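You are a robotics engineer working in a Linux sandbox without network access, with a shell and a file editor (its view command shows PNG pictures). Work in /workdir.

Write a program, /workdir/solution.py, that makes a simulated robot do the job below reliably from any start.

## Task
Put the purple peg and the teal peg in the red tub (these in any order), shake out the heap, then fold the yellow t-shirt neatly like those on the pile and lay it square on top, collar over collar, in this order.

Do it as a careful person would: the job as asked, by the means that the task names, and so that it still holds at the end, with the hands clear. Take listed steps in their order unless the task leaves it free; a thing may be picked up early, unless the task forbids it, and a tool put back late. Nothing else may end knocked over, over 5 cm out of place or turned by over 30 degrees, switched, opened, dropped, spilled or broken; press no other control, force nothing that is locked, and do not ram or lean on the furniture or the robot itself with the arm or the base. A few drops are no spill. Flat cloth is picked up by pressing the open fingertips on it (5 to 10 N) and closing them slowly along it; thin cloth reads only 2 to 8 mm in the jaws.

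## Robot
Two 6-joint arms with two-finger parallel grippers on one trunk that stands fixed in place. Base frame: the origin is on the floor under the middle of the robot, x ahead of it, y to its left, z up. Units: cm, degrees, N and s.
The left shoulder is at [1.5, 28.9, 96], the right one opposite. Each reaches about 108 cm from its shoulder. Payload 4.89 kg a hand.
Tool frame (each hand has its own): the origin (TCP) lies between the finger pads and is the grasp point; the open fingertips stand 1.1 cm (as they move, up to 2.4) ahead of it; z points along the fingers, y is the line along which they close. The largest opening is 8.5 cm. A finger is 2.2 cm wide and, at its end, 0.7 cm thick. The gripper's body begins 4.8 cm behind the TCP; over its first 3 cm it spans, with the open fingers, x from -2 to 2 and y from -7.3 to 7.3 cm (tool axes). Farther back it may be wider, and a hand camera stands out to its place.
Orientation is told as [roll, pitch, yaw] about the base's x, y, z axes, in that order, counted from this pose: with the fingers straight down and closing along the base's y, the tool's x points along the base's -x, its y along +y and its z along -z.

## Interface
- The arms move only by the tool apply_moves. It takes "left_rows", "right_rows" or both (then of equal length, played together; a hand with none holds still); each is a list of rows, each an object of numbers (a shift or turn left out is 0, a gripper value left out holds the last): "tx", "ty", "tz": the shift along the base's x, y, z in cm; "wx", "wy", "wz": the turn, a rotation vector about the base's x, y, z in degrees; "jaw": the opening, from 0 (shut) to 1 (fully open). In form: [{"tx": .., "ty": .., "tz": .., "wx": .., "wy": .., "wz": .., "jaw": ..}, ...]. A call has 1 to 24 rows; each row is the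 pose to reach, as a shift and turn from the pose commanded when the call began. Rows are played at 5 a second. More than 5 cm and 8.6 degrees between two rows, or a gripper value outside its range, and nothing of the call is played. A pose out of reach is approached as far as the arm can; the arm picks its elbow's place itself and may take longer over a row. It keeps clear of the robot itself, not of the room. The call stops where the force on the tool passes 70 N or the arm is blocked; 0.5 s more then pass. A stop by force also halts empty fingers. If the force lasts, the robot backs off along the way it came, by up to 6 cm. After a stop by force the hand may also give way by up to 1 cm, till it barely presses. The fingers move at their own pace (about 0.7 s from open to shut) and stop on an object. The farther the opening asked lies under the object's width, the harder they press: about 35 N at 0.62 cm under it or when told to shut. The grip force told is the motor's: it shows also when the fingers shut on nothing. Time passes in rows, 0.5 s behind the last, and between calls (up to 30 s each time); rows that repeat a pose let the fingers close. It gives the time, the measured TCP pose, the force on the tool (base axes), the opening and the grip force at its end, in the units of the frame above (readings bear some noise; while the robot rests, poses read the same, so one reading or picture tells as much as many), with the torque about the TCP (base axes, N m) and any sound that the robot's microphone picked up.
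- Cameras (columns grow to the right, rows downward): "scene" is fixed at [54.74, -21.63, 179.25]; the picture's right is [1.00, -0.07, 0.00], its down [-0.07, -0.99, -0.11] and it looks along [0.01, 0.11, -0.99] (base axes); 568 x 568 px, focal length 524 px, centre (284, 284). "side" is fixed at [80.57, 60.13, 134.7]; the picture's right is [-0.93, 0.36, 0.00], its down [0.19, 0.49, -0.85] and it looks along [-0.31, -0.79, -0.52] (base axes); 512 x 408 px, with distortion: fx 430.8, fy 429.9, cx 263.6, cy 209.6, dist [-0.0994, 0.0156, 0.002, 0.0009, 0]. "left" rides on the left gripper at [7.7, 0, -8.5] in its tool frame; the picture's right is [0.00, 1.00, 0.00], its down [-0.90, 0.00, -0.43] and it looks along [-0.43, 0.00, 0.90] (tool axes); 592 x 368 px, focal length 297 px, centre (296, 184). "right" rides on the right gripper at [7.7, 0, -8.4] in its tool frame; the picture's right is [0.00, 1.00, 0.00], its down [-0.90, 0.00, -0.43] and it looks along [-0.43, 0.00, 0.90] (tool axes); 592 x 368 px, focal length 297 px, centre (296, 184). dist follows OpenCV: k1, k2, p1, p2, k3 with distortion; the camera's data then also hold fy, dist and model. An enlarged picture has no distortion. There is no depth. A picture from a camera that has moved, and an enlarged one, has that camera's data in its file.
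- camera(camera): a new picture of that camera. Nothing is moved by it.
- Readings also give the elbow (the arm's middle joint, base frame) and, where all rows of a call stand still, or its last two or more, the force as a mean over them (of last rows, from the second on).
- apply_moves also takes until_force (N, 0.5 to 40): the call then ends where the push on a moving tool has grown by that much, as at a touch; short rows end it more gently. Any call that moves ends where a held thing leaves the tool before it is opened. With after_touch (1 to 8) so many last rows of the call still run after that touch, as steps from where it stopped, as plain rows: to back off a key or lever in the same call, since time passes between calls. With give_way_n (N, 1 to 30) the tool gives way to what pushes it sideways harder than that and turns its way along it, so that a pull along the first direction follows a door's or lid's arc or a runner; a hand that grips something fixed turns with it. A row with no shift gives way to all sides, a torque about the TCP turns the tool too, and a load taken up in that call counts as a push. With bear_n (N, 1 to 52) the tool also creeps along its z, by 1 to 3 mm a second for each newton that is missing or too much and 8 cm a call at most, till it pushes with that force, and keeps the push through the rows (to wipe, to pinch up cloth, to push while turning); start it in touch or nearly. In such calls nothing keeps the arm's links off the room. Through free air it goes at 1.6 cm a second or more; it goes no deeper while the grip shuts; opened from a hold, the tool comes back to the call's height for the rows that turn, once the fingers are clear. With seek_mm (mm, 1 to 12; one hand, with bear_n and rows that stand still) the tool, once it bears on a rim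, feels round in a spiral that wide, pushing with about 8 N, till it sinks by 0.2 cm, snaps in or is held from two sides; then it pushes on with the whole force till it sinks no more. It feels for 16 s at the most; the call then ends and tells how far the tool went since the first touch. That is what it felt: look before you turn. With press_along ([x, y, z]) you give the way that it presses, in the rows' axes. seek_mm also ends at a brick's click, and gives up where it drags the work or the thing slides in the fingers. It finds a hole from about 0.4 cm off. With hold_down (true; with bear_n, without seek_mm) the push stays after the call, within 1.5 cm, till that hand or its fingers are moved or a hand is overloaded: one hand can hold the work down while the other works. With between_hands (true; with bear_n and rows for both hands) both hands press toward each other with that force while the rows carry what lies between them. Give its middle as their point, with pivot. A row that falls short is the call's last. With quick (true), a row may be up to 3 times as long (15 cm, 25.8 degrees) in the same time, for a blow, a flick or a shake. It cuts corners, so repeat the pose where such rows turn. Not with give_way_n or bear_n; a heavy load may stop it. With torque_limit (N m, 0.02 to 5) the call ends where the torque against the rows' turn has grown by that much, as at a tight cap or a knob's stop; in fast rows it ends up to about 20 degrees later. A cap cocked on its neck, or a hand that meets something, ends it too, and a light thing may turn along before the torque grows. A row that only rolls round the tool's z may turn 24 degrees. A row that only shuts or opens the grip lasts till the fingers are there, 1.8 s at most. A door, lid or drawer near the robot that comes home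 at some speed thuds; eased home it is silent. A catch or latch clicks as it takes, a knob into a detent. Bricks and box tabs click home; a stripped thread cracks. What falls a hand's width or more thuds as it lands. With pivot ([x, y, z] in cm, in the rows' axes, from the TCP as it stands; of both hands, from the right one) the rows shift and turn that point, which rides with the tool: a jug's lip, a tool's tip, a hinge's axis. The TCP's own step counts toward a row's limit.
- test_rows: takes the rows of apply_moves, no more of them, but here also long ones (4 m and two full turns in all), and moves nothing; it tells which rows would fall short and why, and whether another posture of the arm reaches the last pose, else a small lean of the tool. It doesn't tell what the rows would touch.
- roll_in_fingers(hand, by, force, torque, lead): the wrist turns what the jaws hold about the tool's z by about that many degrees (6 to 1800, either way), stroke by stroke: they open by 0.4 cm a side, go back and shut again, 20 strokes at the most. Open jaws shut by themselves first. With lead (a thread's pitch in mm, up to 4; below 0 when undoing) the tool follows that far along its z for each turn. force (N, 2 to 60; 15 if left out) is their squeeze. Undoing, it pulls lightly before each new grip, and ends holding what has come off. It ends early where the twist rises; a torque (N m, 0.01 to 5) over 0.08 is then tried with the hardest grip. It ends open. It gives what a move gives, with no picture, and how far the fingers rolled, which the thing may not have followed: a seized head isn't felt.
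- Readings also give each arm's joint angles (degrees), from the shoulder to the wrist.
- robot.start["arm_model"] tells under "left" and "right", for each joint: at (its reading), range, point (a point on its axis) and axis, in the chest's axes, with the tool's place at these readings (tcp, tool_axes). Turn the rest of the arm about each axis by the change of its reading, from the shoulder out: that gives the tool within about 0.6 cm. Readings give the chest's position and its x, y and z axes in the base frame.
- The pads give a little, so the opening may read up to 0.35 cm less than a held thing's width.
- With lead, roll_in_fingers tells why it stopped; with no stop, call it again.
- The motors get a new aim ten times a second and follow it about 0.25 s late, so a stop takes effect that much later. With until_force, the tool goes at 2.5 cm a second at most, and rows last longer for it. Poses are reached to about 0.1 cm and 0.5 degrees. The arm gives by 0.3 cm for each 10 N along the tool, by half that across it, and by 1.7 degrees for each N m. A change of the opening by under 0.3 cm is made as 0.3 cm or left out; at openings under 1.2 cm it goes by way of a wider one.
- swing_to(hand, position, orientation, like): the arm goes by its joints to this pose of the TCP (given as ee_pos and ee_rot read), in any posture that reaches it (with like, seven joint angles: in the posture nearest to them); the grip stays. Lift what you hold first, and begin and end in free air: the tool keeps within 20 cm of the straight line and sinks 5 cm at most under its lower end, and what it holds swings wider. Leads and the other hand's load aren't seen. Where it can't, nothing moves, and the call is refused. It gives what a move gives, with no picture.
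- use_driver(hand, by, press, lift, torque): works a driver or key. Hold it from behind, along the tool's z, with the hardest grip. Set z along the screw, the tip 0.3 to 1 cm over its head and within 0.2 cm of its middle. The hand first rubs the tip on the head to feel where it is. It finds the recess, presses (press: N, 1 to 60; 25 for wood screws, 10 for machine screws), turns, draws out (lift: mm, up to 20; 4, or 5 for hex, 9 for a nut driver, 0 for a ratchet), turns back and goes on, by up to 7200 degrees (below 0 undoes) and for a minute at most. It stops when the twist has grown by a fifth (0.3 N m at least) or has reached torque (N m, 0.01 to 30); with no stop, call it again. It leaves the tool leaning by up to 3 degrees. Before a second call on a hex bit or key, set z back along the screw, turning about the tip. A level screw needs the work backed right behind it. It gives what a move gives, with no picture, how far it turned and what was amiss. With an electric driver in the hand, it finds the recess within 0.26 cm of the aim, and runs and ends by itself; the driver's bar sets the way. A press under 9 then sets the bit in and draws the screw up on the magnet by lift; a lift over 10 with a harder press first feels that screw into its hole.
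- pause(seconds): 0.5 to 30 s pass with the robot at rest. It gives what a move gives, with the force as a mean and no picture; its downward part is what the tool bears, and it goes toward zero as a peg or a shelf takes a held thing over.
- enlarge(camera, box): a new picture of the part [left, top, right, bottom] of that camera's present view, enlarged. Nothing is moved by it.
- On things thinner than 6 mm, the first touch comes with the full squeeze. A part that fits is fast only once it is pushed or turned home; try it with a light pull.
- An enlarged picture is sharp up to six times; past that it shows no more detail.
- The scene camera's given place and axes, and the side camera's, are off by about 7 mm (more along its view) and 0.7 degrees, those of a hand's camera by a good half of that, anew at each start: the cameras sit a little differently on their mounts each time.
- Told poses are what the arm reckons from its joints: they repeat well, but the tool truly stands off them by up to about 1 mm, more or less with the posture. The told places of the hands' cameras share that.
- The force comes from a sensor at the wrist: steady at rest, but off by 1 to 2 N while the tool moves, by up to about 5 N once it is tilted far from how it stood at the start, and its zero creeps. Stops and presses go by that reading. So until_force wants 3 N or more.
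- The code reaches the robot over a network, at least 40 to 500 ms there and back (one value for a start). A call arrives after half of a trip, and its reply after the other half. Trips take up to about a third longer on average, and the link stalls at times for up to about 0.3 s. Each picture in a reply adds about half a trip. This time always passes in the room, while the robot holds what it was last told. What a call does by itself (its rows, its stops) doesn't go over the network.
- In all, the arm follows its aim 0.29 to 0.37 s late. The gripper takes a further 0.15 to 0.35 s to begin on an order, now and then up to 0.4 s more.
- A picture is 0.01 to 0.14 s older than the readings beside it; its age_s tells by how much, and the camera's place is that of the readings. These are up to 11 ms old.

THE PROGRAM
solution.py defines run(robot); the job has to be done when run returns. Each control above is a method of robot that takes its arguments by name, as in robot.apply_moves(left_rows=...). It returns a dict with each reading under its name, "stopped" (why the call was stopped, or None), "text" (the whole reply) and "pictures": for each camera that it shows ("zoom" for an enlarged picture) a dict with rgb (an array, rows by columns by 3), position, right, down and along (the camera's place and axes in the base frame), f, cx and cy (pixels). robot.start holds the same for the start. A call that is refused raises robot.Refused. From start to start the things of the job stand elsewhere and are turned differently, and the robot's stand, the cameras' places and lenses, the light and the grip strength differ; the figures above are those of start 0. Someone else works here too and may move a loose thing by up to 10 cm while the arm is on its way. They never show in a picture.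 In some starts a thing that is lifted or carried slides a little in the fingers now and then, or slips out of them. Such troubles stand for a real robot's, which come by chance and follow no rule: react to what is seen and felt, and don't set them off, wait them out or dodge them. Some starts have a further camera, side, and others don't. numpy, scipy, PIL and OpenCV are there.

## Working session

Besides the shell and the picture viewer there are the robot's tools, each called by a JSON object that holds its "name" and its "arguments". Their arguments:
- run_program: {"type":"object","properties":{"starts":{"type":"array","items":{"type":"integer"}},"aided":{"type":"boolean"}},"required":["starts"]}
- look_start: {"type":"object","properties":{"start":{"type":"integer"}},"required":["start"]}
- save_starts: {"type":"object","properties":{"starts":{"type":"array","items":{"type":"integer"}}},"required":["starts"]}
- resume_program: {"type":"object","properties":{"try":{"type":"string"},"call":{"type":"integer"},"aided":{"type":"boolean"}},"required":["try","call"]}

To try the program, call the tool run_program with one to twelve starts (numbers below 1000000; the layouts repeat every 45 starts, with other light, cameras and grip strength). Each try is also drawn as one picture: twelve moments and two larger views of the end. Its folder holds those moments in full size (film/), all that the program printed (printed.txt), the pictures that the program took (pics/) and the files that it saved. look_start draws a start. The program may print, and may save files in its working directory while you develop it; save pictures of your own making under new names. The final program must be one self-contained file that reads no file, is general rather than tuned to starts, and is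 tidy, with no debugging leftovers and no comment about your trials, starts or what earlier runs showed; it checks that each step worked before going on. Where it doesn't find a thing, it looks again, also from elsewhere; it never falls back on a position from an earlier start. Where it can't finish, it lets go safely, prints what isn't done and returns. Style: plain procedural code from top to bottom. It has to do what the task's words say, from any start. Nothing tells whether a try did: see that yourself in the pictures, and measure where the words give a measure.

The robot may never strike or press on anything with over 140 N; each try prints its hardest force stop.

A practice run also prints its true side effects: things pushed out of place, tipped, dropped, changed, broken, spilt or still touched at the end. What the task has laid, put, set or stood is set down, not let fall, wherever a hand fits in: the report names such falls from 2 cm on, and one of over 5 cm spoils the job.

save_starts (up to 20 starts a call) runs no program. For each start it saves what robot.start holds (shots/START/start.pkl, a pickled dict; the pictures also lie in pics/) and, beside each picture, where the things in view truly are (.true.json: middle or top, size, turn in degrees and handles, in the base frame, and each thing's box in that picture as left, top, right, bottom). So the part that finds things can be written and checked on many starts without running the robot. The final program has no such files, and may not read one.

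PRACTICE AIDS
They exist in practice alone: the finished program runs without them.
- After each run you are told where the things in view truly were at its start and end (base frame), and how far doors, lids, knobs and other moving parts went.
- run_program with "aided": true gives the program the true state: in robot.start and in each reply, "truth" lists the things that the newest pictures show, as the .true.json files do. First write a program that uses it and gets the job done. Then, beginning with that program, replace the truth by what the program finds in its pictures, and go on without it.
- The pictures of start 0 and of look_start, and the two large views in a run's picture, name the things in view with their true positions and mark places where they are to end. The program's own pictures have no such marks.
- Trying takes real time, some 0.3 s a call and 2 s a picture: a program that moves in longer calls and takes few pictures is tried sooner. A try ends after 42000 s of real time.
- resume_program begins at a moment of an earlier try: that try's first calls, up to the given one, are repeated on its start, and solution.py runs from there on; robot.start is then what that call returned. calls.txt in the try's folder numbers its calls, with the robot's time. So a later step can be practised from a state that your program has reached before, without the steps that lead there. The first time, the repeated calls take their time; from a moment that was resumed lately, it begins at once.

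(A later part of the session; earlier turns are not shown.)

```bash
cd /workdir && cat src/p/1_head.py && cat src/p/5_cloth.py
```

```text
"""Put two pegs in a tub, then shake out a t-shirt, fold it and lay it on a pile.

Units are cm, degrees and N, in the robot's base frame. The pose of a hand is the
vector [x, y, z, yaw, lean_x, lean_y, opening]: where its shut fingertips are, its
roll about the fingers, which way and how far the fingers lean from straight down,
and the gap between the jaws.
"""
import cv2
import numpy as np
from scipy import ndimage
from scipy.spatial.transform import Rotation

HANDS = ("left", "right")
SIDE = {"left": 1, "right": -1}
FULL_OPENING = 8.5
FINGER_LENGTH = 2.4          # from the TCP to the shut fingertips
FINGERS_DOWN = np.diag([-1.0, 1.0, -1.0])

# The arms: the foot of each, the link lengths, and how far the wrist may be from the foot.
ARM_FOOT = {"left": np.array([6.0, 42.0, 96.0]), "right": np.array([6.0, -42.0, 96.0])}
UPPER_ARM, FOREARM, WRIST_OFFSET, WRIST_LINK, TOOL_LENGTH = 42.5, 39.2, 13.4, 10.0, 26.6
MAX_STRETCH = 80.4
MAX_ROLL = 165.0
MAX_REACH = 105.5            # of the fingertips, near the table

# Balls that cover an arm. Each row: the share of the upper arm and of the forearm, then cm
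# inward, along the wrist link, and along the tool's z, x and y, and last the radius.
BALLS = np.array(
    [[share, 0, 13.8, 0, 0, 0, 0, 9.5] for share in (0.5, 0.75, 1)]
    + [[1, 0, 1, 0, 0, 0, 0, 9.0]]
    + [[1, share, 1, 0, 0, 0, 0, 5.5] for share in (0.25, 0.45, 0.65, 0.85)]
    + [[1, 1, inward, 0, 0, 0, 0, 4.5] for inward in (-1, 6)]
    + [[1, 1, 13.4, link, 0, 0, 0, 5.7] for link in (-3, 1, 5)]
    + [[1, 1, 13.4, 10, along, 0, 0, 4.5] for along in (-3, 0.5, 4, 8, 12, 15.5)]
    + [[1, 1, 13.4, 10, 15.7, 7.7, 0, 3.3]]
    + [[1, 1, 13.4, 10, 18.8, 0, jaw, 2.7] for jaw in (-1, 1)]
    + [[1, 1, 13.4, 10, 24.4, 0, jaw, 1.0] for jaw in (-0.75, 0.75)])
LOW_BALLS = slice(6, None)   # those that can come near the table

# The map of the table top, indexed by x and y.
CELL = 0.25
MAP_CORNER = np.array([20.0, -85.0])
MAP = np.stack(np.meshgrid(np.arange(480), np.arange(600), indexing="ij"), -1) * CELL + MAP_CORNER

CRUISE = 15.0                # height over the table at which empty hands cross it
RIM_HEIGHT = 8.5             # of the tall things on the table
RIM_MARGIN = 0.5             # how far a rim may stand out beyond where it is seen
ELBOW_ROOM = 5.5             # how far a pinching hand wants to be from a rim
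HELD_WIDTH = 0.08            # shut jaws that read more than this hold something
THICKEST_CLOTH = 1.9         # and cloth reads less than this

# Pinching cloth.
HEAP_OPENING = 5.5           # of the jaws, for a heap
EDGE_OPENING = 4.2           # for a flat edge
FOLD_OPENING = 5.0           # for the thick edge of a folded shirt
EDGE_CLEARANCE = 1.5         # how far outside a cloth's edge the outer finger comes down
EDGE_BITE = EDGE_OPENING - EDGE_CLEARANCE
EDGE_FOLLOW = 0.7            # the share of a finger's stroke by which the hand follows it inward

# Shaking out.
SLEEVE_DROP = 28.0           # how far the shirt hangs down from its sleeves
HEM_DROP = 39.5              # and from its hem
SWING_REACH = 36.0           # how far past the hem's place the hands swing

# Folding.
FOLD_ARCH = 0.8              # the height of a carried edge's way, as a share of half its span
FOLD_LEAN = 12.0             # of the hands as they lay an edge down
WIDTH_MARGIN = -0.5          # what is added to the pile's width to space the folds, which spread
LENGTH_MARGIN = 0.8          # and to its length
TAPER = 1.5                  # how much farther in each side is folded at the hem than at the collar
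FOLD_ALLOWANCES = (0.6, 0)   # how far the left and the right fold creep in past their lines
COLLAR_SHIFT = 1.8           # turning the shirt shears its layers; the folds are set off to the left
HEM_SHIFT = 1.0              # by this much at the collar and at the hem, so that they end up centred

# Turning the folded shirt front up.
LAY_DRAG = 3.0               # how far it is drawn along the table as it is laid down
LAY_LEAN = 15.0              # of the hands as they do so
FLIP_ANGLES = (125, 130, 135, 140, 145)  # directions for its collar then, the best first
AGAIN_ANGLES = (76, 72, 68)              # the same when it is laid out a second time
OFF_ANGLES = (-25, -20, -15, -30, -35)   # and when it is drawn back off the pile

# Drawing it onto the pile.
CORNER_PITCH = 32.0          # the lean of the hand as it pinches the corner
DRAG_PITCH = 16.0            # and as it draws
DRAG_REACH = 108.8           # of the fingertips, above the pile
DRAG_LIFT = 10.5             # how high over the pile the corner is carried
DRAG_DESCENT = 1.6           # the slope at which it comes down
DRAG_CENTRE = 2.5            # how far toward the collar from the shirt's middle its friction acts
DRAG_SPREAD = 8.0            # the mean distance of the friction from there
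LOOK_DISTANCE = 17.0         # how far before the goal the trailing shirt is looked at
HEADING_AIM = -3.5           # the trailing error at which it ends straight
TURN_PER_SWERVE = 3.9        # degrees that it turns for each cm by which the way is bent
OVERSHOOT = np.array([1.6, 0.1])       # how far the shirt lags behind the hand: ahead, to the left
CRAMPED_SHIFT = np.array([1.3, -0.9])  # recentres a shirt that the arm's reach leaves a little turned

# Judging the stack.
PILE_ROUNDING = 0.7          # how far the pile's edges bulge beyond its top
COLLAR_STAND = 1.4           # how far a collar stands out beyond the shoulders
TOLERANCE = 2.5              # how far an edge may lie off the pile's
PLAIN_MISFIT = 3.2           # from here on the shirt is laid once more

state = {}


class Mishap(Exception):
    """A step went wrong in a way that a new attempt may mend."""


class Missed(Mishap):
    """A pinch failed and left the shirt much as it lay."""


class GiveUp(Exception):
    """The job cannot be finished."""


# ---------------------------------------------------------------- plane geometry

def heading(angle):
    return np.array([np.cos(np.radians(angle)), np.sin(np.radians(angle))])


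def angle_of(vector):
    return np.degrees(np.arctan2(vector[1], vector[0]))


def left_of(vector):
    return np.array([-vector[1], vector[0]])


def axes_of(axis):
    """The rows that turn (ahead, to the left) along this axis into x and y."""
    return np.array([axis, left_of(axis)])


def unit(vector):
    return vector / (np.linalg.norm(vector, axis=-1, keepdims=True) + 1e-9)


def wrap(angle, period=360.0):
    return (angle + period / 2) % period - period / 2


def cells(mask):
    return MAP[mask]


def map_value(layer, points):
    index = np.rint((np.asarray(points)[..., :2] - MAP_CORNER) / CELL).astype(int)
    return layer[np.clip(index[..., 0], 0, layer.shape[0] - 1), np.clip(index[..., 1], 0, layer.shape[1] - 1)]


def farthest(points, direction):
    """The middle of the few points that lie farthest in this direction."""
    if not len(points):
        raise Mishap("the shirt does not lie as expected")
    along = points @ direction
    return points[along > along.max() - 0.35].mean(0)


def rectangle(points):
    """The smallest rectangle round the points: middle, long axis, length and width."""
    middle, (first, second), angle = cv2.minAreaRect(points.astype(np.float32))
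    axis = heading(angle if first >= second else angle + 90)
    return {"middle": np.array(middle), "axis": axis, "length": max(first, second), "width": min(first, second)}


def outline(points, outward, stations):
    """How far the points reach outward at each station along the direction to its left."""
    along, across = points @ outward, points @ left_of(outward)
    return np.array([along[abs(across - station) < 0.5].max(initial=-1e3) for station in stations])


def edge_line(points, outward, one_end, other_end):
    """The straight edge on the outward side, between two points: a point of it and its normal."""
    stations = np.linspace(one_end @ left_of(outward), other_end @ left_of(outward), 33)
    reach = outline(points, outward, stations)
    along = stations - stations[16]
    slope = np.median((reach[16:] - reach[:17]) / (along[16:] - along[:17]))
    offset = np.median(reach - slope * along)
    on_line = abs(reach - offset - slope * along) < 0.5
    if on_line.sum() > 12:
        slope, offset = np.polyfit(along[on_line], reach[on_line], 1)
    return offset * outward + stations[16] * left_of(outward), unit(outward - slope * left_of(outward))


# ---------------------------------------------------------------- pinching cloth

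def pinch(places, across, opening, turn, follows, height, steps, lean=(0, 0)):
    """Presses each hand's open fingertips on the cloth at its place and shuts them along a direction, in so
    many steps. Each hand shifts by its follow as it shuts, and it can turn on by turn afterwards."""
    square = wrap(angle_of(across) - 90, 180)
    yaws = {hand: [yaw + twist for yaw in (square, square - 180, square + 180)
                   if abs(yaw) < 140 and abs(yaw + turn + 20 * SIDE[hand]) < 148
                   for twist in (0, -10, 10, -20, 20, -30, 30, -40, 40)] for hand in places}
    if len(places) == 1:
        travel({hand: parked(hand) for hand in HANDS if hand not in places})
    down = choose({hand: pitched(place, height, yaws[hand] or [square], opening, lean) for hand, place in places.items()})
    rows = {}
    for hand in down:
        shut = shifted(down[hand], follows[hand], opening=0.0)
        down[hand][:3] += finger_shortening(opening) * tool_axes(down[hand][None])[0, :, 2]
        rows[hand] = np.vstack([np.linspace(down[hand], shifted(shut, opening=1.4), steps + 1)[1:], shut])
    near_rim = map_value(state["elbow room"], list(places.values())).min() < ELBOW_ROOM
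    travel({hand: shifted(down[hand], up=7.0 if near_rim else 2.4) for hand in down})
    if play(rows_through([down], 0.9), until_force=28):
        state["elbow room"] -= 1.0
        raise Missed("the fingers came down on something")
    if play(rows) or not hold_cloth(down):
        raise Missed("the fingers caught no cloth")
    hand_shots("pinch", down)  #dev


def pinch_edge(grips, across, turn=0.0, opening=EDGE_OPENING, height=0.0, lean=(0, 0)):
    """Pinches the shirt's edge at each hand's grip. The outer finger sweeps the edge toward the inner one."""
    inward = {hand: across * np.sign((state["shirt"] - grips[hand]) @ across) for hand in grips}
    pinch({hand: grips[hand] + (opening / 2 - EDGE_CLEARANCE) * inward[hand] for hand in grips}, across, opening, turn,
          {hand: EDGE_FOLLOW * opening / 2 * inward[hand] for hand in grips}, height, 4, lean)


def release(aways, opening=3.5):
    """Opens the jaws and draws each hand off the cloth in its direction."""
    move({hand: shifted(state[hand], opening=opening) for hand in aways})
    wishes = [{hand: shifted(state[hand], share * aways[hand], up) for hand in aways} for share, up in ((1, 0.3), (1.3, 5))]
    for wish in wishes:
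        for hand in wish:
            wish[hand][:2] = within_reach(hand, wish[hand][:2], max(reach_to(hand, state[hand][:2]), MAX_REACH))
    move(*with_leans(wishes), pace=2.5)


def lowered(poses, height):
    return {hand: shifted(high, up=min(state["table"] + height - high[2], 0)) for hand, high in poses.items()}


def let_go():
    """Lowers whatever the hands hold to the table, opens them and lifts them clear."""
    holding = [hand for hand in HANDS if holds(hand)]
    if any(state[hand][2] > state["table"] + 18 for hand in holding):
        for hand in HANDS:
            if hand not in holding:
                play(rows_through([{hand: shifted(state[hand], up=3)}, {hand: parked(hand)}]))
        room = np.minimum(state["room"], 16) - 0.15 * np.linalg.norm(MAP - [70, -5], axis=-1)
        state["shirt"] = MAP.reshape(-1, 2)[room.argmax()]
        across = state["shirt"] - np.mean([state[hand][:2] for hand in holding], 0)
        over = {hand: shifted(state[hand], across) for hand in holding}
        play(rows_through(with_leans([over, lowered(over, 10)]), 3.0))
    if any(state[hand][2] > state["table"] + 3 for hand in holding):
        play(rows_through(with_leans([lowered({hand: state[hand] for hand in holding}, 2)]), 1.0), until_force=5)
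    shut = [hand for hand in HANDS if state[hand][6] < 1.4]
    if shut:
        play(rows_through([{hand: shifted(state[hand], opening=4.0) for hand in shut}]))
    play(rows_through([raised({hand: state[hand] for hand in HANDS})]))


def persist(step, *arguments):
    """Runs a step that begins with a look at the shirt, and runs it again after a missed pinch."""
    for _ in range(2):
        try:
            return step(*arguments)
        except Missed as missed:
            note("MISSED", missed)  #dev
            let_go()
    return step(*arguments)


def see_shirt(height, share=0.5):
    return find_shirt(look(state["shirt"]), height, share)


# ---------------------------------------------------------------- shaking out

def find_site(footprint, reached, angles, wish):
    """The place and direction on the table at which a footprint has room and the hands reach their
    points. All are given as (ahead, to the left); reached lists (hand, point, radius)."""
    origins = MAP[::4, ::4].reshape(-1, 2)
    origins = origins[np.linalg.norm(origins - wish, axis=1) < 30]
    best = (np.inf, None, None)
    for angle in angles:
        frame = axes_of(heading(angle))
        room = map_value(state["room"], origins[:, None] + footprint @ frame).min(1)
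        cost = np.maximum(2.0 - room, 0) ** 2 + 0.04 * np.linalg.norm(origins - wish, axis=1) + abs(angle - angles[0]) / 10
        for hand, point, radius in reached:
            places = origins + point @ frame
            cost += np.maximum(reach_to(hand, places) - radius, 0) ** 2 / 30
            cost += np.maximum(ELBOW_ROOM - map_value(state["elbow room"], places), 0) ** 2 / 8
        if cost.min() < best[0]:
            best = (cost.min(), origins[cost.argmin()], frame[0])
    note("site", best[0], best[1], angle_of(best[2]))  #dev
    return best[1:]


def covering(profile):
    """Points all over a symmetric shape, given as (ahead, half width) pairs."""
    stations, halves = np.transpose(profile)
    return np.array([(ahead, share * np.interp(ahead, stations, halves))
                     for ahead in np.union1d(stations, np.arange(stations[0], stations[-1], 3))
                     for share in np.linspace(-1, 1, 11)])


def pair(middle, axis, span, height, yaws, lean=0.0):
    """Poses for two hands that hold an edge square to the axis."""
    return {hand: pose(middle + SIDE[hand] * span / 2 * left_of(axis), height, yaws[hand], lean * axis) for hand in HANDS}


def hand_span():
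    return np.linalg.norm(state["left"][:2] - state["right"][:2])


def hand_turn(places, axis):
    """By how much the line between the hands must turn to lie square to the axis."""
    return wrap(angle_of(left_of(axis)) - angle_of(places["left"][:2] - places["right"][:2]))


def draw_taut(goal):
< truncated lines 316-509 >
..., and the hem a little narrower so that it will not show.
    Returns the shirt's cells afterwards."""
    excess = 0.0
    for layers, hand, reach, allowance in zip((1, 2), HANDS, frame["sides"], FOLD_ALLOWANCES):
        outward = SIDE[hand] * left_of(frame["axis"])
        line = frame["origin"] + ((state["pile"]["width"] + WIDTH_MARGIN) / 2 - TAPER - excess) * outward
        outward = unit(outward - (TAPER + SIDE[hand] * COLLAR_SHIFT) / frame["length"] * frame["axis"])
        bunched = np.clip(0.2 * (frame["length"] / 2 + 0.4 - reach), -0.3, 0.6)
        shirt = fold_side(shirt, frame, hand, line + (allowance + bunched) * outward, outward, layers)
        upper_half = -SIDE[hand] * frame["length"] * np.linspace(0.5, 0.85, 7)
        excess = np.clip(np.median(outline(cells(shirt) - line, outward, upper_half)), -1.2, 1.2)
        note("excess", bunched, excess)  #dev
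    return shirt


def end_grip(shirt, frame, side, inset=2.1):
    """The point of a folded shirt's lower edge just inside its left (1) or right (-1) corner."""
    points = cells(shirt) - frame["origin"]
    corner = np.median(outline(points, side * left_of(frame["axis"]), -side * np.arange(3, 8)))
    aside = side * (corner - inset)
    reach = outline(points, -frame["axis"], [-aside])[0]
    return frame["origin"] + np.array([-reach, aside]) @ axes_of(frame["axis"])


def fold_hem_up(shirt, axis):
    """Folds the hem up toward the collar, to the length of the pile. If the collar lies too far off, the
    shirt is first drawn nearer."""
    for _ in range(3):
        strip = measure_shirt(shirt, axis)
        note("strip", strip)  #dev
        axis = strip["axis"]
        grips = {hand: end_grip(shirt, strip, SIDE[hand]) for hand in HANDS}
        half = strip["length"] - state["pile"]["length"] - LENGTH_MARGIN
        try:
            pinch_edge(grips, axis)
        except Missed as missed:
            note("MISSED", missed)  #dev
            let_go()
            shirt = see_shirt(0.7)[0]
            continue
        nearer = max(reach_to(hand, grips[hand] + (2 * half - EDGE_BITE) * axis) for hand in HANDS) - 99
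        note("nearer", nearer)  #dev
        if nearer > 2.5:
            move(*with_leans([{hand: shifted(state[hand], -back * axis, 6) for hand in HANDS} for back in (0, nearer - 2.2)]),
                 pace=2.5)
            grips = {hand: grips[hand] - nearer * axis for hand in HANDS}
        line = (grips["left"] + grips["right"]) / 2 + half * axis
        carry_over(grips, line, -unit(2 * half * axis + HEM_SHIFT * left_of(axis)), dict.fromkeys(HANDS, 2.8))
        state["shirt"] = line + 11 * axis
        return axis
    raise Mishap("the hem would not fold up")


# ---------------------------------------------------------------- stacking

def see_folded(axis, front_up):
    """The cells and the frame of the folded shirt on the table."""
    pictures = look(state["shirt"], 50)
    shirt = find_folded(pictures, 1.2)
    folded = measure_shirt(shirt, axis)
    note("bundle", folded); snap("bundle", shirt)  #dev
    if any(abs(folded[size] - state["pile"][size]) > 5.5 for size in ("width", "length")):
        raise GiveUp("the folded shirt has not the size of those on the pile")
    if front_up and print_area(shirt, [from_above(picture, 1.2) for picture in pictures], ("red", "white")) < 5:
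        raise GiveUp("the folded shirt does not lie front up")
    return shirt, folded


def lay_for_drag(axis, front_up):
    """Lifts the folded shirt by the corners of its last fold and lays it down front up, turned so that the
    right one of these corners points toward the pile. Returns the new direction of the collar."""
    shirt, folded = see_folded(axis, front_up)
    axis, length, sense = folded["axis"], folded["length"], 1 if front_up else -1
    edge, facing = find_site(covering([(-2, 10), (length + LAY_DRAG, 10)]),
                             [("left", (3, 6.5 * sense), 91), ("right", (3, -6.5 * sense), 88),
                              ("right", (length - 4, -6.5 * sense), 88 + 9 * front_up)],
                             AGAIN_ANGLES if front_up else FLIP_ANGLES, state["pile"]["middle"] + [-18, 34])
    turn = wrap(angle_of(sense * facing) - angle_of(axis))
    pinch_edge({hand: end_grip(shirt, folded, SIDE[hand]) for hand in HANDS}, axis, turn, FOLD_OPENING, 0.15)
    start, span = (state["left"][:2] + state["right"][:2]) / 2, hand_span() + 0.3
    yaws = {hand: state[hand][3] for hand in HANDS}
    wishes = [pair(start + ahead * axis, axis, span, height, yaws) for ahead, height in ((1, 7), (4, 17), (4, length + 4))]
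    across = edge + (length + LAY_DRAG + 1) * facing - start - 4 * axis
    wishes += [pair(start + 4 * axis + share * across, heading(angle_of(axis) + share * turn), span, length + 4,
                    {hand: yaws[hand] + share * turn for hand in HANDS}, sense * share * LAY_LEAN) for share in (0.33, 0.67, 1)]
    wishes += [pair(edge + ahead * facing, sense * facing, span, height, {hand: yaws[hand] + turn for hand in HANDS}, sense * LAY_LEAN)
               for ahead, height in ((length / 2 + LAY_DRAG + 1, length / 2 + 2.5), (LAY_DRAG + 4, 4), (3, 1.6))]
    goals = with_leans(wishes)
    note("flip", turn, goals[5], goals[-1])  #dev
    move(*goals[:6], pace=3.0)
    check_grip(HANDS)
    move(*goals[6:], pace=2.2)
    check_grip(HANDS)
    release(dict.fromkeys(HANDS, -2.5 * facing), 3.5)
    state["shirt"] = edge + length / 2 * facing
    return facing


def held_corner(grip, folded):
    """Where a grip on the last fold ends up after the pinch, as (ahead, to the left) of the shirt's middle."""
    return axes_of(folded["axis"]) @ (grip - folded["middle"]) + [FOLD_OPENING - EDGE_CLEARANCE - 0.3, 0]


def drag_path(corner, axis, goal, new_axis):
    """A way for the right hand, which holds this corner, along which the trailing shirt swings from one axis
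    to the other. Returns its places, how far the shirt has turned at each, and the way that it pulls at last."""
    start, lever = state["right"][:2], corner - [DRAG_CENTRE, 0]
    first, last = [unit(lever) @ axes_of(each) for each in (axis, new_axis)]
    trail = (lever @ lever + DRAG_SPREAD ** 2) / np.linalg.norm(lever)
    ends = start - trail * first, goal - trail * last
    pulls = np.linalg.norm(goal - start) * np.linspace(0.1, 0.8, 12)
    share = np.linspace(0, 1, 49)[:, None]
    paths = []
    for out in pulls:
        for into in pulls:
            second, third = ends[0] + out * first, ends[1] - into * last
            near = (1 - share) ** 2 * ends[0] + 2 * share * (1 - share) * second + share ** 2 * third
            far = (1 - share) ** 2 * second + 2 * share * (1 - share) * third + share ** 2 * ends[1]
            paths.append(within_reach("right", near + share * (far - near) + trail * unit(far - near), DRAG_REACH))
    paths = np.array(paths)
    headings = np.tile(first, paths.shape[:2] + (1,))
    for step in range(1, len(share)):
        headings[:, step] = unit(paths[:, step] - paths[:, step - 1] + trail * headings[:, step - 1])
    slant = np.degrees(np.arccos(np.clip((unit(np.diff(paths, axis=1)) * headings[:, 1:]).sum(-1), -1, 1)))
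    miss = np.degrees(np.linalg.norm(headings[:, -1] - last, axis=1))
    reach = reach_to("right", paths).max(1)
    hook = np.maximum(slant[:, -8:].max(1) - 50, 0)
    best = ((miss ** 2 + hook ** 2) / 4 + (slant.max(1) / 15) ** 2 + slant[:, -8:].mean(1) / 10
            + np.maximum(reach - 100, 0) / 5).argmin()
    note("path miss", miss[best], "slant", slant[best].max(), slant[best, -1], "reach", reach[best])  #dev
    return paths[best, ::2], wrap(angle_of(headings[best, ::2].T) - angle_of(first)), last


def drag(places, turns, yaw, lean, goal, floor, pace=3.0):
    """Draws the pinched corner through the places: high enough to clear the pile's edge, and down to the goal
    on a floor of this height. The hand's yaw and lean turn with the shirt."""
    pile, wishes = state["pile"], []
    for place, turn in zip(places, turns):
        outside = (abs(axes_of(pile["axis"]) @ (place - pile["middle"])) - [pile["length"] / 2, pile["width"] / 2]).max()
        height = min(np.interp(outside, (6, 9 + DRAG_LIFT), (pile["height"] + DRAG_LIFT, 5)),
                     floor + 1.6 + DRAG_DESCENT * np.linalg.norm(goal - place))
        wishes.append({"right": pose(place, height, yaw + turn, lean @ axes_of(heading(turn)))})
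    move(*with_leans(wishes), pace=pace)
    check_grip(["right"])


def trailing_error(expected, axis):
    """By how many degrees, about the right hand, the middle of the shirt's collar half lies off its expected place."""
    travel(choose({"left": viewpoints(expected, 42, -55)}))
    points = cells(find_shirt([photograph("left")], 1.0)[0])
    seen = points[points @ axis > np.percentile(points @ axis, 99.5) - 11].mean(0)
    return wrap(angle_of(seen - state["right"][:2]) - angle_of(expected - state["right"][:2]))


def draw_onto_pile(axis):
    """Pinches the right corner of the last fold and draws the shirt by it up onto the pile. The hand pinches
    with a lean, so that righting it raises the other corner too. Near the end the left hand looks how the
    shirt trails, and the rest of the way is bent to set it straight."""
    shirt, folded = see_folded(axis, front_up=True)
    axis, pile = folded["axis"], state["pile"]
    for inset in np.arange(2.3, 5.5, 0.5):
        grip = end_grip(shirt, folded, -1, inset)
        corner = held_corner(grip, folded)
        goal = pile["middle"] + (corner - OVERSHOOT) @ axes_of(pile["axis"])
        if reach_to("right", goal) < MAX_REACH:
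            break
    note("inset", inset)  #dev
    turn = wrap(angle_of(pile["axis"]) - angle_of(axis))
    pinch_edge({"right": grip}, axis, turn, FOLD_OPENING, 0.15, -CORNER_PITCH * left_of(axis))
    yaw, lean = state["right"][3], (12, -DRAG_PITCH) @ axes_of(axis)
    places, turns, last = drag_path(corner, axis, goal, pile["axis"])
    to_go = np.linalg.norm(places - goal, axis=1)
    stop = max(abs(to_go - LOOK_DISTANCE).argmin(), 2)
    note("drag", corner, goal, "held", state["right"], "stop", places[stop], turns[stop], turns[-1], to_go[stop])  #dev
    drag(places[:stop + 1], turns, yaw, lean, goal, pile["height"])

    collar_half = (folded["middle"] + (folded["length"] / 2 - 5.5) * axis - places[0]) @ axes_of(heading(turns[stop]))
    error = trailing_error(places[stop] + collar_half, heading(angle_of(axis) + turns[stop]))
    swerve = np.clip((HEADING_AIM - error - 1.5 * (turns[-1] - turn)) / TURN_PER_SWERVE, -1.5, 5.5)
    note("DRAG", state["right"], "error", error, "miss", turns[-1] - turn, "swerve", swerve); snap("drag", n=1)  #dev
    shares = np.array([0.85, 0.65, 0.45, 0.33, 0.22, 0.11, 0])
    rest = np.column_stack([np.interp(-shares * to_go[stop], -to_go[stop:], each[stop:]) for each in (*places.T, turns)])
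    bend = np.interp(shares, (0, 0.35, 0.7, 1), (0, 1, 1, 0))[:, None] * swerve * left_of(-last)
    cramped = np.interp(reach_to("right", places).max(), (MAX_REACH, DRAG_REACH), (0, 1))
    bend += cramped * (1 - shares)[:, None] * CRAMPED_SHIFT @ axes_of(pile["axis"])
    way = within_reach("right", rest[:, :2] + bend, DRAG_REACH)
    drag(way, rest[:, 2], yaw, lean, way[-1], pile["height"], 4.9)
    note("END", state["right"])  #dev
    release({"right": 2.0 * last}, 4.0)


def see_stack():
    """The laid shirt's cells, and by how many cm its worst edge lies off the pile's."""
    pile, pictures = state["pile"], pile_pictures()
    shirt = find_folded(pictures, pile["height"] + 1.2)
    below = agreed([from_above(picture, pile["height"] - 1.0) for picture in pictures], "blue", 0.6)
    laid, showing = [(cells(mask) - pile["middle"]) @ axes_of(pile["axis"]).T
                     for mask in (shirt, np.any([shirt] + patches(below & (distance_from(shirt) < 10), 10), 0))]
    edges = abs(np.percentile(laid, (0.2, 99.8), axis=0))
    beyond = edges - [pile["length"] / 2, pile["width"] / 2] - PILE_ROUNDING
    short = abs(np.percentile(showing, (0.2, 99.8), axis=0)) - edges + PILE_ROUNDING
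    note("laid", measure_shirt(shirt, pile["axis"]), "beyond", beyond.ravel(), "short", short.ravel()); snap("laid", shirt)  #dev
    return shirt, max(abs(beyond).max(), short.max())


def draw_off_pile():
    """Pinches the left corner of the laid shirt's last fold and draws the shirt back onto the table.
    Returns the new direction of the collar."""
    pile, shirt = state["pile"], state["laid"]
    laid = measure_shirt(shirt, pile["axis"])
    edge, axis = find_site(covering([(-2, 11), (laid["length"] + 1, 11)]), [("left", (2, 7), 85), ("right", (2, 7), 90)],
                           OFF_ANGLES, pile["middle"] + [-33, 38])
    grip = end_grip(shirt, laid, 1, 2.3)
    corner = held_corner(grip, laid)
    pinch_edge({"right": grip}, laid["axis"], wrap(angle_of(axis) - angle_of(laid["axis"])), FOLD_OPENING, pile["height"] + 0.35,
               -16 * left_of(laid["axis"]))
    state["shirt"] = edge + laid["length"] / 2 * axis
    goal = state["shirt"] + corner @ axes_of(axis)
    places, turns, last = drag_path(corner, laid["axis"], goal, axis)
    note("off", corner, goal, state["right"], places[::4].ravel(), turns[-1])  #dev
    drag(places, turns, state["right"][3], (12, -12) @ axes_of(laid["axis"]), goal, 0.0)
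    release({"right": 2.0 * last}, 4.0)
    return heading(angle_of(laid["axis"]) + turns[-1])


def stack_shirt(axis):
    """Lays the folded shirt on the pile. If it plainly lies askew, it is taken off and laid once more."""
    for again in (False, True):
        axis = persist(lay_for_drag, axis, again)
        locate_pile()
        persist(draw_onto_pile, axis)
        state["laid"], misfit = see_stack()
        if FORCE_AGAIN and not again: misfit = 9  #dev
        if again or misfit < PLAIN_MISFIT:
            break
        axis = persist(draw_off_pile)
    if misfit > TOLERANCE:
        raise GiveUp("an edge of the shirt lies %.1f cm off the pile's" % misfit)


def run(robot):
    state.clear()
    state.update(robot=robot, reply=robot.start, obstacles=[])
    variant()  #dev
    state.update({hand: measured_pose(hand, 0) for hand in HANDS})
    left_to_do = ["put the pegs in the tub", "shake out the heap", "fold the t-shirt", "lay it square on the pile"]
    try:
        pictures = survey()
        snap("survey")  #dev
        put_pegs_in_tub(pictures)
        left_to_do.pop(0)
        study_pile(pictures)
        find_shirt(pictures, 2.0)
        map_table(pictures + look(state["shirt"] - [8, 0]))
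        shirt, frame = shake_out()
        left_to_do.pop(0)
        axis = fold_hem_up(fold_sides(shirt, frame), frame["axis"])
        left_to_do.pop(0)
        stack_shirt(axis)
        left_to_do.pop(0)
    except (Mishap, GiveUp, robot.Refused, ValueError, IndexError) as trouble:
        note("TROUBLE", trouble, __import__("traceback").format_exc()); fixed_shots("trouble")  #dev
        let_go()
        print("Not done: %s (%s)." % (", ".join(left_to_do), trouble))
```

```bash
cd /workdir && cat build.sh && cat src/dev.py && cat src/v19.py && cat sub.py && cat mockall.sh
```

```text
#!/bin/bash
# build.sh dev [variants.py] | final
cd /workdir
if [ "$1" = final ]; then cat src/p/*.py | grep -v '#dev$' > solution.py
else (cat src/p/*.py src/dev.py; if [ -n "$2" ]; then cat "$2"; else echo 'VARIANTS = {}'; fi) > solution.py; fi
python3 -c "import ast;ast.parse(open('/workdir/solution.py').read())"; wc -l solution.py


# ---- development hooks
import os, time, pickle, sys
_LOG = open('log.txt', 'a'); _D = {'pics': [], 'n': 0, 't0': time.time(), 'truth': None}
np.set_printoptions(precision=1, suppress=True, linewidth=250)
def _fmt(x):
    if isinstance(x, dict): return '{' + ' '.join('%s:%s' % (k, _fmt(v)) for k, v in x.items() if k != 'cells') + '}'
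    if isinstance(x, (list, tuple)): return '[' + ' '.join(_fmt(v) for v in x) + ']'
    if isinstance(x, (float, np.floating)): return '%.4g' % x
    if isinstance(x, np.ndarray) and x.shape == (2,) and abs(np.linalg.norm(x) - 1) < 1e-3: return '<%.1f>' % angle_of(x)
    return str(x)
def note(*a): _LOG.write(' '.join(_fmt(x) for x in a) + '\n'); _LOG.flush()
def _caller():
    f = sys._getframe(2); names = []
    while f and len(names) < 2:
        if f.f_code.co_name not in ('play', 'move', 'choose', 'with_leans', '<listcomp>', '<dictcomp>'): names.append(f.f_code.co_name)
        f = f.f_back
    return '<'.join(names)
def brief(r, n, options):
    extra = [l for l in r['text'].split('\n') if l and not l.startswith(('clock', 'left_', 'right_', 'chest')) and 'joints allow' not in l]
    note('  .', _caller(), 'n%d' % n, options or '', 'clk', r['clock'], 'real %.0f' % (time.time() - _D['t0']),
         *['| %s F%s w%.2f' % (measured_pose(h, state[h][3])[:6], np.array(r[h + '_contact_force']), r[h + '_width']) for h in HANDS], r['stopped'] or '', extra or '')
def tight(options, balls, strains, best):
    o = overlap(*[balls[h][best[h]][None] for h in HANDS])[0]; s = [strains[h][best[h]] for h in HANDS]
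    if o > 0.3 or max(s) > 0.3: note('  TIGHT', _caller(), 'overlap', o, 'strain', s, *[options[h][0][best[h]] for h in HANDS])
class _Spy:
    def __init__(s, robot): s.r = robot; s.Refused = robot.Refused
    def __getattr__(s, k): return getattr(s.r, k)
    def camera(s, camera):
        r = s.r.camera(camera=camera)
        if r.get('truth'): _D['truth'] = {**(_D['truth'] or {}), **{t['name']: t for t in r['truth']}}
        return r
def keep(cam, picture): _D['pics'] = _D['pics'][-3:] + [(cam, dict(picture), state['reply'].get(cam + '_width'))]
def snap(tag, mask=None, n=2):
    _D['n'] += 1; t = (_D['truth'] or {}).get('yellow t-shirt')
    if t and tag not in ('peg', 'tub', 'pegs', 'pile'): note('TRUTH', tag, {k: v for k, v in t.items() if k not in ('name', 'box', 'corners')})
    pickle.dump({'pics': _D['pics'][-n:], 'truth': _D['truth'], 'mask': None if mask is None else np.packbits(mask), 'table': state['table'],
                 'hands': {h: state[h] for h in HANDS}, 'pile': {k: v for k, v in state.get('pile', {}).items() if k != 'cells'}}, open('%02d_%s.pkl' % (_D['n'], tag), 'wb'))
def _shots(tag, cams):
    _D['truth'] = {k: v for k, v in (_D['truth'] or {}).items() if k != 'yellow t-shirt'}
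    for c in cams: keep(c, state['robot'].camera(camera=c)['pictures'][c])
    snap(tag, n=len(cams))
def hand_shots(tag, hands):
    if tag in SHOTS: _shots(tag + 'H', list(hands))
def fixed_shots(tag):
    if tag in SHOTS: _shots(tag + 'F', [c for c in ('side', 'scene') if c in state['robot'].start['pictures']][:2])
SHOTS = ('trouble',)
def start_number(): return int(os.getcwd().split('start')[-1].split('_')[0])
def variant():
    state['robot'] = _Spy(state['robot'])
    v = VARIANTS.get(start_number(), {}); globals().update(v); note('variant', v)
_find_site = find_site
def find_site(footprint, reached, angles, wish):
    o, a = _find_site(footprint, reached, angles, wish); _D['n'] += 1
    im = np.dstack([np.clip(state['room'] * 20 + 128, 0, 255).astype('u1')] * 3); im[state['room'] < 0, 2] = 0
    for h, d in state["obstacles"][-1:]: im[abs(d) < 0.3] = (255, 0, 255)
    for p in o + np.array(footprint) @ np.array([a, left_of(a)]): cv2.circle(im, tuple(int(v) for v in ((p - MAP_CORNER) / CELL)[::-1]), 2, (0, 0, 255), -1)
    cv2.imwrite('%02d_site.png' % _D['n'], np.rot90(im)); return o, a
FORCE_REDO = 0
FORCE_AGAIN = 0
FORCE_WRAP = 0
VARIANTS = {n: dict(FORCE_WRAP=1) for n in (412, 417)}
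def sub(f,a,b):
    p='/workdir/src/p/'+f; s=open(p).read(); assert s.count(a)==1,(f,a,s.count(a)); open(p,'w').write(s.replace(a,b))
cd /workdir; (python3 mock.py 0 1 2 3 4 5 6 7 8 9 > /tmp/a.txt 2>&1 & python3 mock.py 10 11 12 13 14 15 16 17 18 19 > /tmp/b.txt 2>&1; wait); cat /tmp/a.txt /tmp/b.txt | cut -c1-330
```

```bash
cd /workdir && sed -n 160,365p src/p/5_cloth.py
```

```text
def pinch_heap(points, axis):
    """Pinches a heap at the two ends of its longest span, for holding it square to the axis."""
    angle = max(range(-135, 45, 3), key=lambda each: np.ptp(points @ heading(each)))
    places = {}
    for hand in HANDS:
        end = farthest(points, -SIDE[hand] * heading(angle))
        places[hand] = points[np.linalg.norm(points - end, axis=1) < 4].mean(0)
    note("ends", places)  #dev
    pinch(places, left_of(heading(angle)), HEAP_OPENING, hand_turn(places, axis), dict.fromkeys(HANDS, (0, 0)), 0.2, 0)


def pinch_sleeves(points, frame, axis):
    """Pinches a spread shirt by its sleeves, for holding it square to the axis."""
    upper = points[(points - frame["origin"]) @ frame["axis"] > 0.55 * frame["length"]]
    grips = {hand: farthest(upper, (-0.3, SIDE[hand]) @ axes_of(frame["axis"])) for hand in HANDS}
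    note("sleeves", grips)  #dev
    pinch_edge(grips, left_of(frame["axis"]), hand_turn(grips, axis))


def shake_by_ends(frame, loose):
    """Takes the heap by its ends, or a shirt with a known frame by its sleeves, shakes it and lays it down
    sideways. The hands part by at least loose as they lift it. Returns the direction of the free edge."""
    shirt = see_shirt(0.5, 0.85)[0]
    snap("heap", shirt)  #dev
    start = SLEEVE_DROP - 3
    origin, axis = find_site(covering([(3, 10), (10, 15), (start - 8, 16.5), (start - 0.5, 16.5)]),
                             [("right", (start, -21), 98), ("right", (0, -20), 96), ("left", (0, 20), 78)],
                             [90, 86, 82, 94], state["shirt"] - [2, 19])
    if frame:
        pinch_sleeves(cells(shirt), frame, axis)
    else:
        pinch_heap(cells(shirt), axis)
    yaws = hang_and_shake(origin + start * axis, axis, SLEEVE_DROP, loose, 44)
    move(*with_leans([pair(origin + ahead * axis, axis, hand_span() - slack, height, yaws)
                      for ahead, height, slack in ((start - 5, SLEEVE_DROP - 8, 0.5), (10, 10.5, 1), (0, 2.0, 2))]), pace=3.5)
    release(dict.fromkeys(HANDS, -0.5 * axis), 5.0)
    state["shirt"] = origin + 12 * axis
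    return axis


def shake_by_hem(outward, least_area):
    """Takes the shirt, if it covers this area, by the corners of the hem that lies outward, shakes it and
    swings it out face down, with the hem toward the robot. Returns the direction of the collar."""
    shirt, views = see_shirt(0.5)
    snap("lay1", shirt); note("area", len(cells(shirt)) * CELL ** 2, least_area)  #dev
    if len(cells(shirt)) * CELL ** 2 < least_area:
        raise Mishap("the shirt is still wrapped up")
    note("print", *[print_area(shirt, views, (colour,)) for colour in ("red", "teal", "blue", "white")])  #dev
    face_up = print_area(shirt, views, ("red",)) < print_area(shirt, views, ("teal", "white")) + 1
    corners = [farthest(cells(shirt), heading(angle_of(outward) + turn)) for turn in (38, -38)]
    along = unit(corners[0] - corners[1])
    grips = dict(zip(HANDS if face_up else HANDS[::-1], (corners[0] - 1.5 * along, corners[1] + 1.5 * along)))
    hem, axis = find_site(covering([(-2.5, 8), (-0.5, 16), (2, 17), (6, 16), (19, 15.5), (24, 19), (30, 23), (36, 23), (41, 10)]),
                          [(hand, (ahead, aside * SIDE[hand]), 97) for hand in HANDS
                           for ahead, aside in ((SWING_REACH, 14), (32, 20), (3, 15.5))],
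                          [0, -4, 4, -8, 8, -12, 12, -16, 16], state["shirt"] - [20, -7])
    note("hem", corners, face_up)  #dev
    pinch_edge(grips, left_of(along), hand_turn(grips, axis))
    yaws = hang_and_shake(hem + (SWING_REACH - 26) * axis, axis, HEM_DROP, 24, 32)

    far, landed = with_leans([pair(hem + SWING_REACH * axis, axis, hand_span(), HEM_DROP + 5.5, yaws, 15),
                              pair(hem + EDGE_BITE * axis, axis, hand_span() - 1, 1.3, yaws, 20)])
    move({hand: shifted(far[hand], -26 * axis, -3) for hand in HANDS})
    rows = {}
    for hand in HANDS:
        throw = [shifted(far[hand], back * axis, up) for back, up in ((-18, -2), (-8, -1), (0, 0), (-1, -7), (-4, -14))]
        rows[hand] = np.vstack([throw, np.linspace(throw[-1], landed[hand], 10)[1:]])
    note("swing", far, landed, [arm_balls(hand, rows[hand])[1].max() for hand in HANDS])  #dev
    if play(rows, quick=True):
        raise Mishap("the swing was cut short")
    check_grip(HANDS)
    release(dict.fromkeys(HANDS, -1.5 * axis))
    state["shirt"] = hem + 20 * axis
    return axis


def lies_flat(shirt, frame):
    """Whether the body has its full length, and its full width all the way up from the hem."""
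    points, left, stations = cells(shirt) - frame["origin"], left_of(frame["axis"]), np.arange(2.5, 20, 2.5)
    widths = outline(points, left, -stations) + outline(points, -left, stations)
    note("widths", widths)  #dev
    return widths.min() > 0.63 * frame["length"] and frame["length"] > 1.2 * frame["width"]


def shake_out():
    """Shakes the shirt out until it lies flat and face down. Returns its cells and its frame."""
    frame, folded_area = None, state["pile"]["area"]
    for attempt in range(8):
        try:
            outward = persist(shake_by_ends, frame, 24 if attempt else 32)
            if attempt < FORCE_WRAP: raise Mishap("forced")  #dev
            axis = persist(shake_by_hem, outward, 0 if attempt % 3 == 2 else 1.7 * folded_area)
            shirt, views = see_shirt(0.5)
            frame = measure_shirt(shirt, axis)
            note("frame", frame); snap("lay2", shirt)  #dev
            if attempt < FORCE_REDO: continue  #dev
            if lies_flat(shirt, frame) and print_area(shirt, views, ("teal", "white")) < 15:
                return shirt, frame
            if frame["area"] < 2.8 * folded_area:
                frame = None
        except Mishap as mishap:
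            note("MISHAP", mishap)  #dev
            let_go()
            frame = None
    raise GiveUp("the shirt would not lie flat")


# ---------------------------------------------------------------- folding

def carry_over(grips, line, outward, rests):
    """Carries the edge that was pinched at the grips in an arch across a line, to rest at each hand's height."""
    wishes = []
    for angle in (35, 70, 105, 145, 180):
        wish, share = {}, angle / 180
        for hand, grip in grips.items():
            radius = max((grip - line) @ outward - EDGE_BITE, 1.0)
            beyond = (state[hand][:2] - line) @ outward
            slack = np.interp(radius, (4, 10), (-0.5, 0.6))
            aside = radius * heading(angle)[0] + (beyond - radius) * max(1 - 2 * share, 0) + slack * share
            wish[hand] = pose(within_reach(hand, state[hand][:2] + (aside - beyond) * outward),
                              FOLD_ARCH * radius * heading(angle)[1] + rests[hand] * min(1.6 * share + 0.3, 1),
                              state[hand][3], FOLD_LEAN * share * outward)
        wishes.append(wish)
    move(*with_leans(wishes), pace=3.0)
    check_grip(grips)
    hand_shots("fold", grips)  #dev
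    release(dict.fromkeys(grips, -3.0 * outward), 3.0)


def side_grips(shirt, frame, far_hand, outward):
    """Where to take a side of the shirt: its sleeve by the far hand, and by the other hand near the hem,
    where there is room."""
    points = cells(shirt)
    ahead = (points - frame["origin"]) @ frame["axis"]
    edge = np.array([farthest(points[abs(ahead - station) < 0.6], outward) for station in np.arange(2.4, 6)])
    low = edge[np.minimum(map_value(state["elbow room"], edge), ELBOW_ROOM).argmax()]
    sleeve = farthest(points[ahead > frame["length"] / 2], unit(outward + 0.3 * frame["axis"])) - 0.5 * frame["axis"]
    return {hand: sleeve if hand == far_hand else low for hand in HANDS}


def fold_side(shirt, frame, far_hand, line, outward, layers):
    """Folds what lies beyond a line in across it. Returns the shirt's cells afterwards."""
    for attempts_left in range(4, -1, -1):
        grips = side_grips(shirt, frame, far_hand, outward)
        grips = {hand: grip for hand, grip in grips.items() if (grip - line) @ outward > 2.2}
        note("side", far_hand, grips, line, outward)  #dev
        if not grips:
            return shirt
        if not attempts_left:
            raise Mishap("a side of the shirt would not fold in")
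        try:
            pinch_edge(grips, outward)
            carry_over(grips, line, outward, {hand: 1.3 + 0.5 * layers if hand == far_hand else 1.6 for hand in grips})
        except Mishap as missed:
            note("MISSED", missed)  #dev
            let_go()
        shirt = see_shirt(0.7)[0]
        snap("side", shirt)  #dev


def fold_sides(shirt, frame):
    """Folds both sides in, to the width of the pile, and the hem a little narrower so that it will not show.
    Returns the shirt's cells afterwards."""
    excess = 0.0
    for layers, hand, reach, allowance in zip((1, 2), HANDS, frame["sides"], FOLD_ALLOWANCES):
        outward = SIDE[hand] * left_of(frame["axis"])
        line = frame["origin"] + ((state["pile"]["width"] + WIDTH_MARGIN) / 2 - TAPER - excess) * outward
        outward = unit(outward - (TAPER + SIDE[hand] * COLLAR_SHIFT) / frame["length"] * frame["axis"])
        bunched = np.clip(0.2 * (frame["length"] / 2 + 0.4 - reach), -0.3, 0.6)
        shirt = fold_side(shirt, frame, hand, line + (allowance + bunched) * outward, outward, layers)
        upper_half = -SIDE[hand] * frame["length"] * np.linspace(0.5, 0.85, 7)
        excess = np.clip(np.median(outline(cells(shirt) - line, outward, upper_half)), -1.2, 1.2)
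        note("excess", bunched, excess)  #dev
    return shirt


def end_grip(shirt, frame, side, inset=2.1):
    """The point of a folded shirt's lower edge just inside its left (1) or right (-1) corner."""
    points = cells(shirt) - frame["origin"]
    corner = np.median(outline(points, side * left_of(frame["axis"]), -side * np.arange(3, 8)))
    aside = side * (corner - inset)
    reach = outline(points, -frame["axis"], [-aside])[0]
    return frame["origin"] + np.array([-reach, aside]) @ axes_of(frame["axis"])


def fold_hem_up(shirt, axis):
    """Folds the hem up toward the collar, to the length of the pile. If the collar lies too far off, the
    shirt is first drawn nearer."""
    for _ in range(3):
        strip = measure_shirt(shirt, axis)
        note("strip", strip)  #dev
        axis = strip["axis"]
        grips = {hand: end_grip(shirt, strip, SIDE[hand]) for hand in HANDS}
        half = strip["length"] - state["pile"]["length"] - LENGTH_MARGIN
        try:
            pinch_edge(grips, axis)
        except Missed as missed:
            note("MISSED", missed)  #dev
            let_go()
            shirt = see_shirt(0.7)[0]
            continue
        nearer = max(reach_to(hand, grips[hand] + (2 * half - EDGE_BITE) * axis) for hand in HANDS) - 99
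        note("nearer", nearer)  #dev
        if nearer > 2.5:
            move(*with_leans([{hand: shifted(state[hand], -back * axis, 6) for hand in HANDS} for back in (0, nearer - 2.2)]),
```

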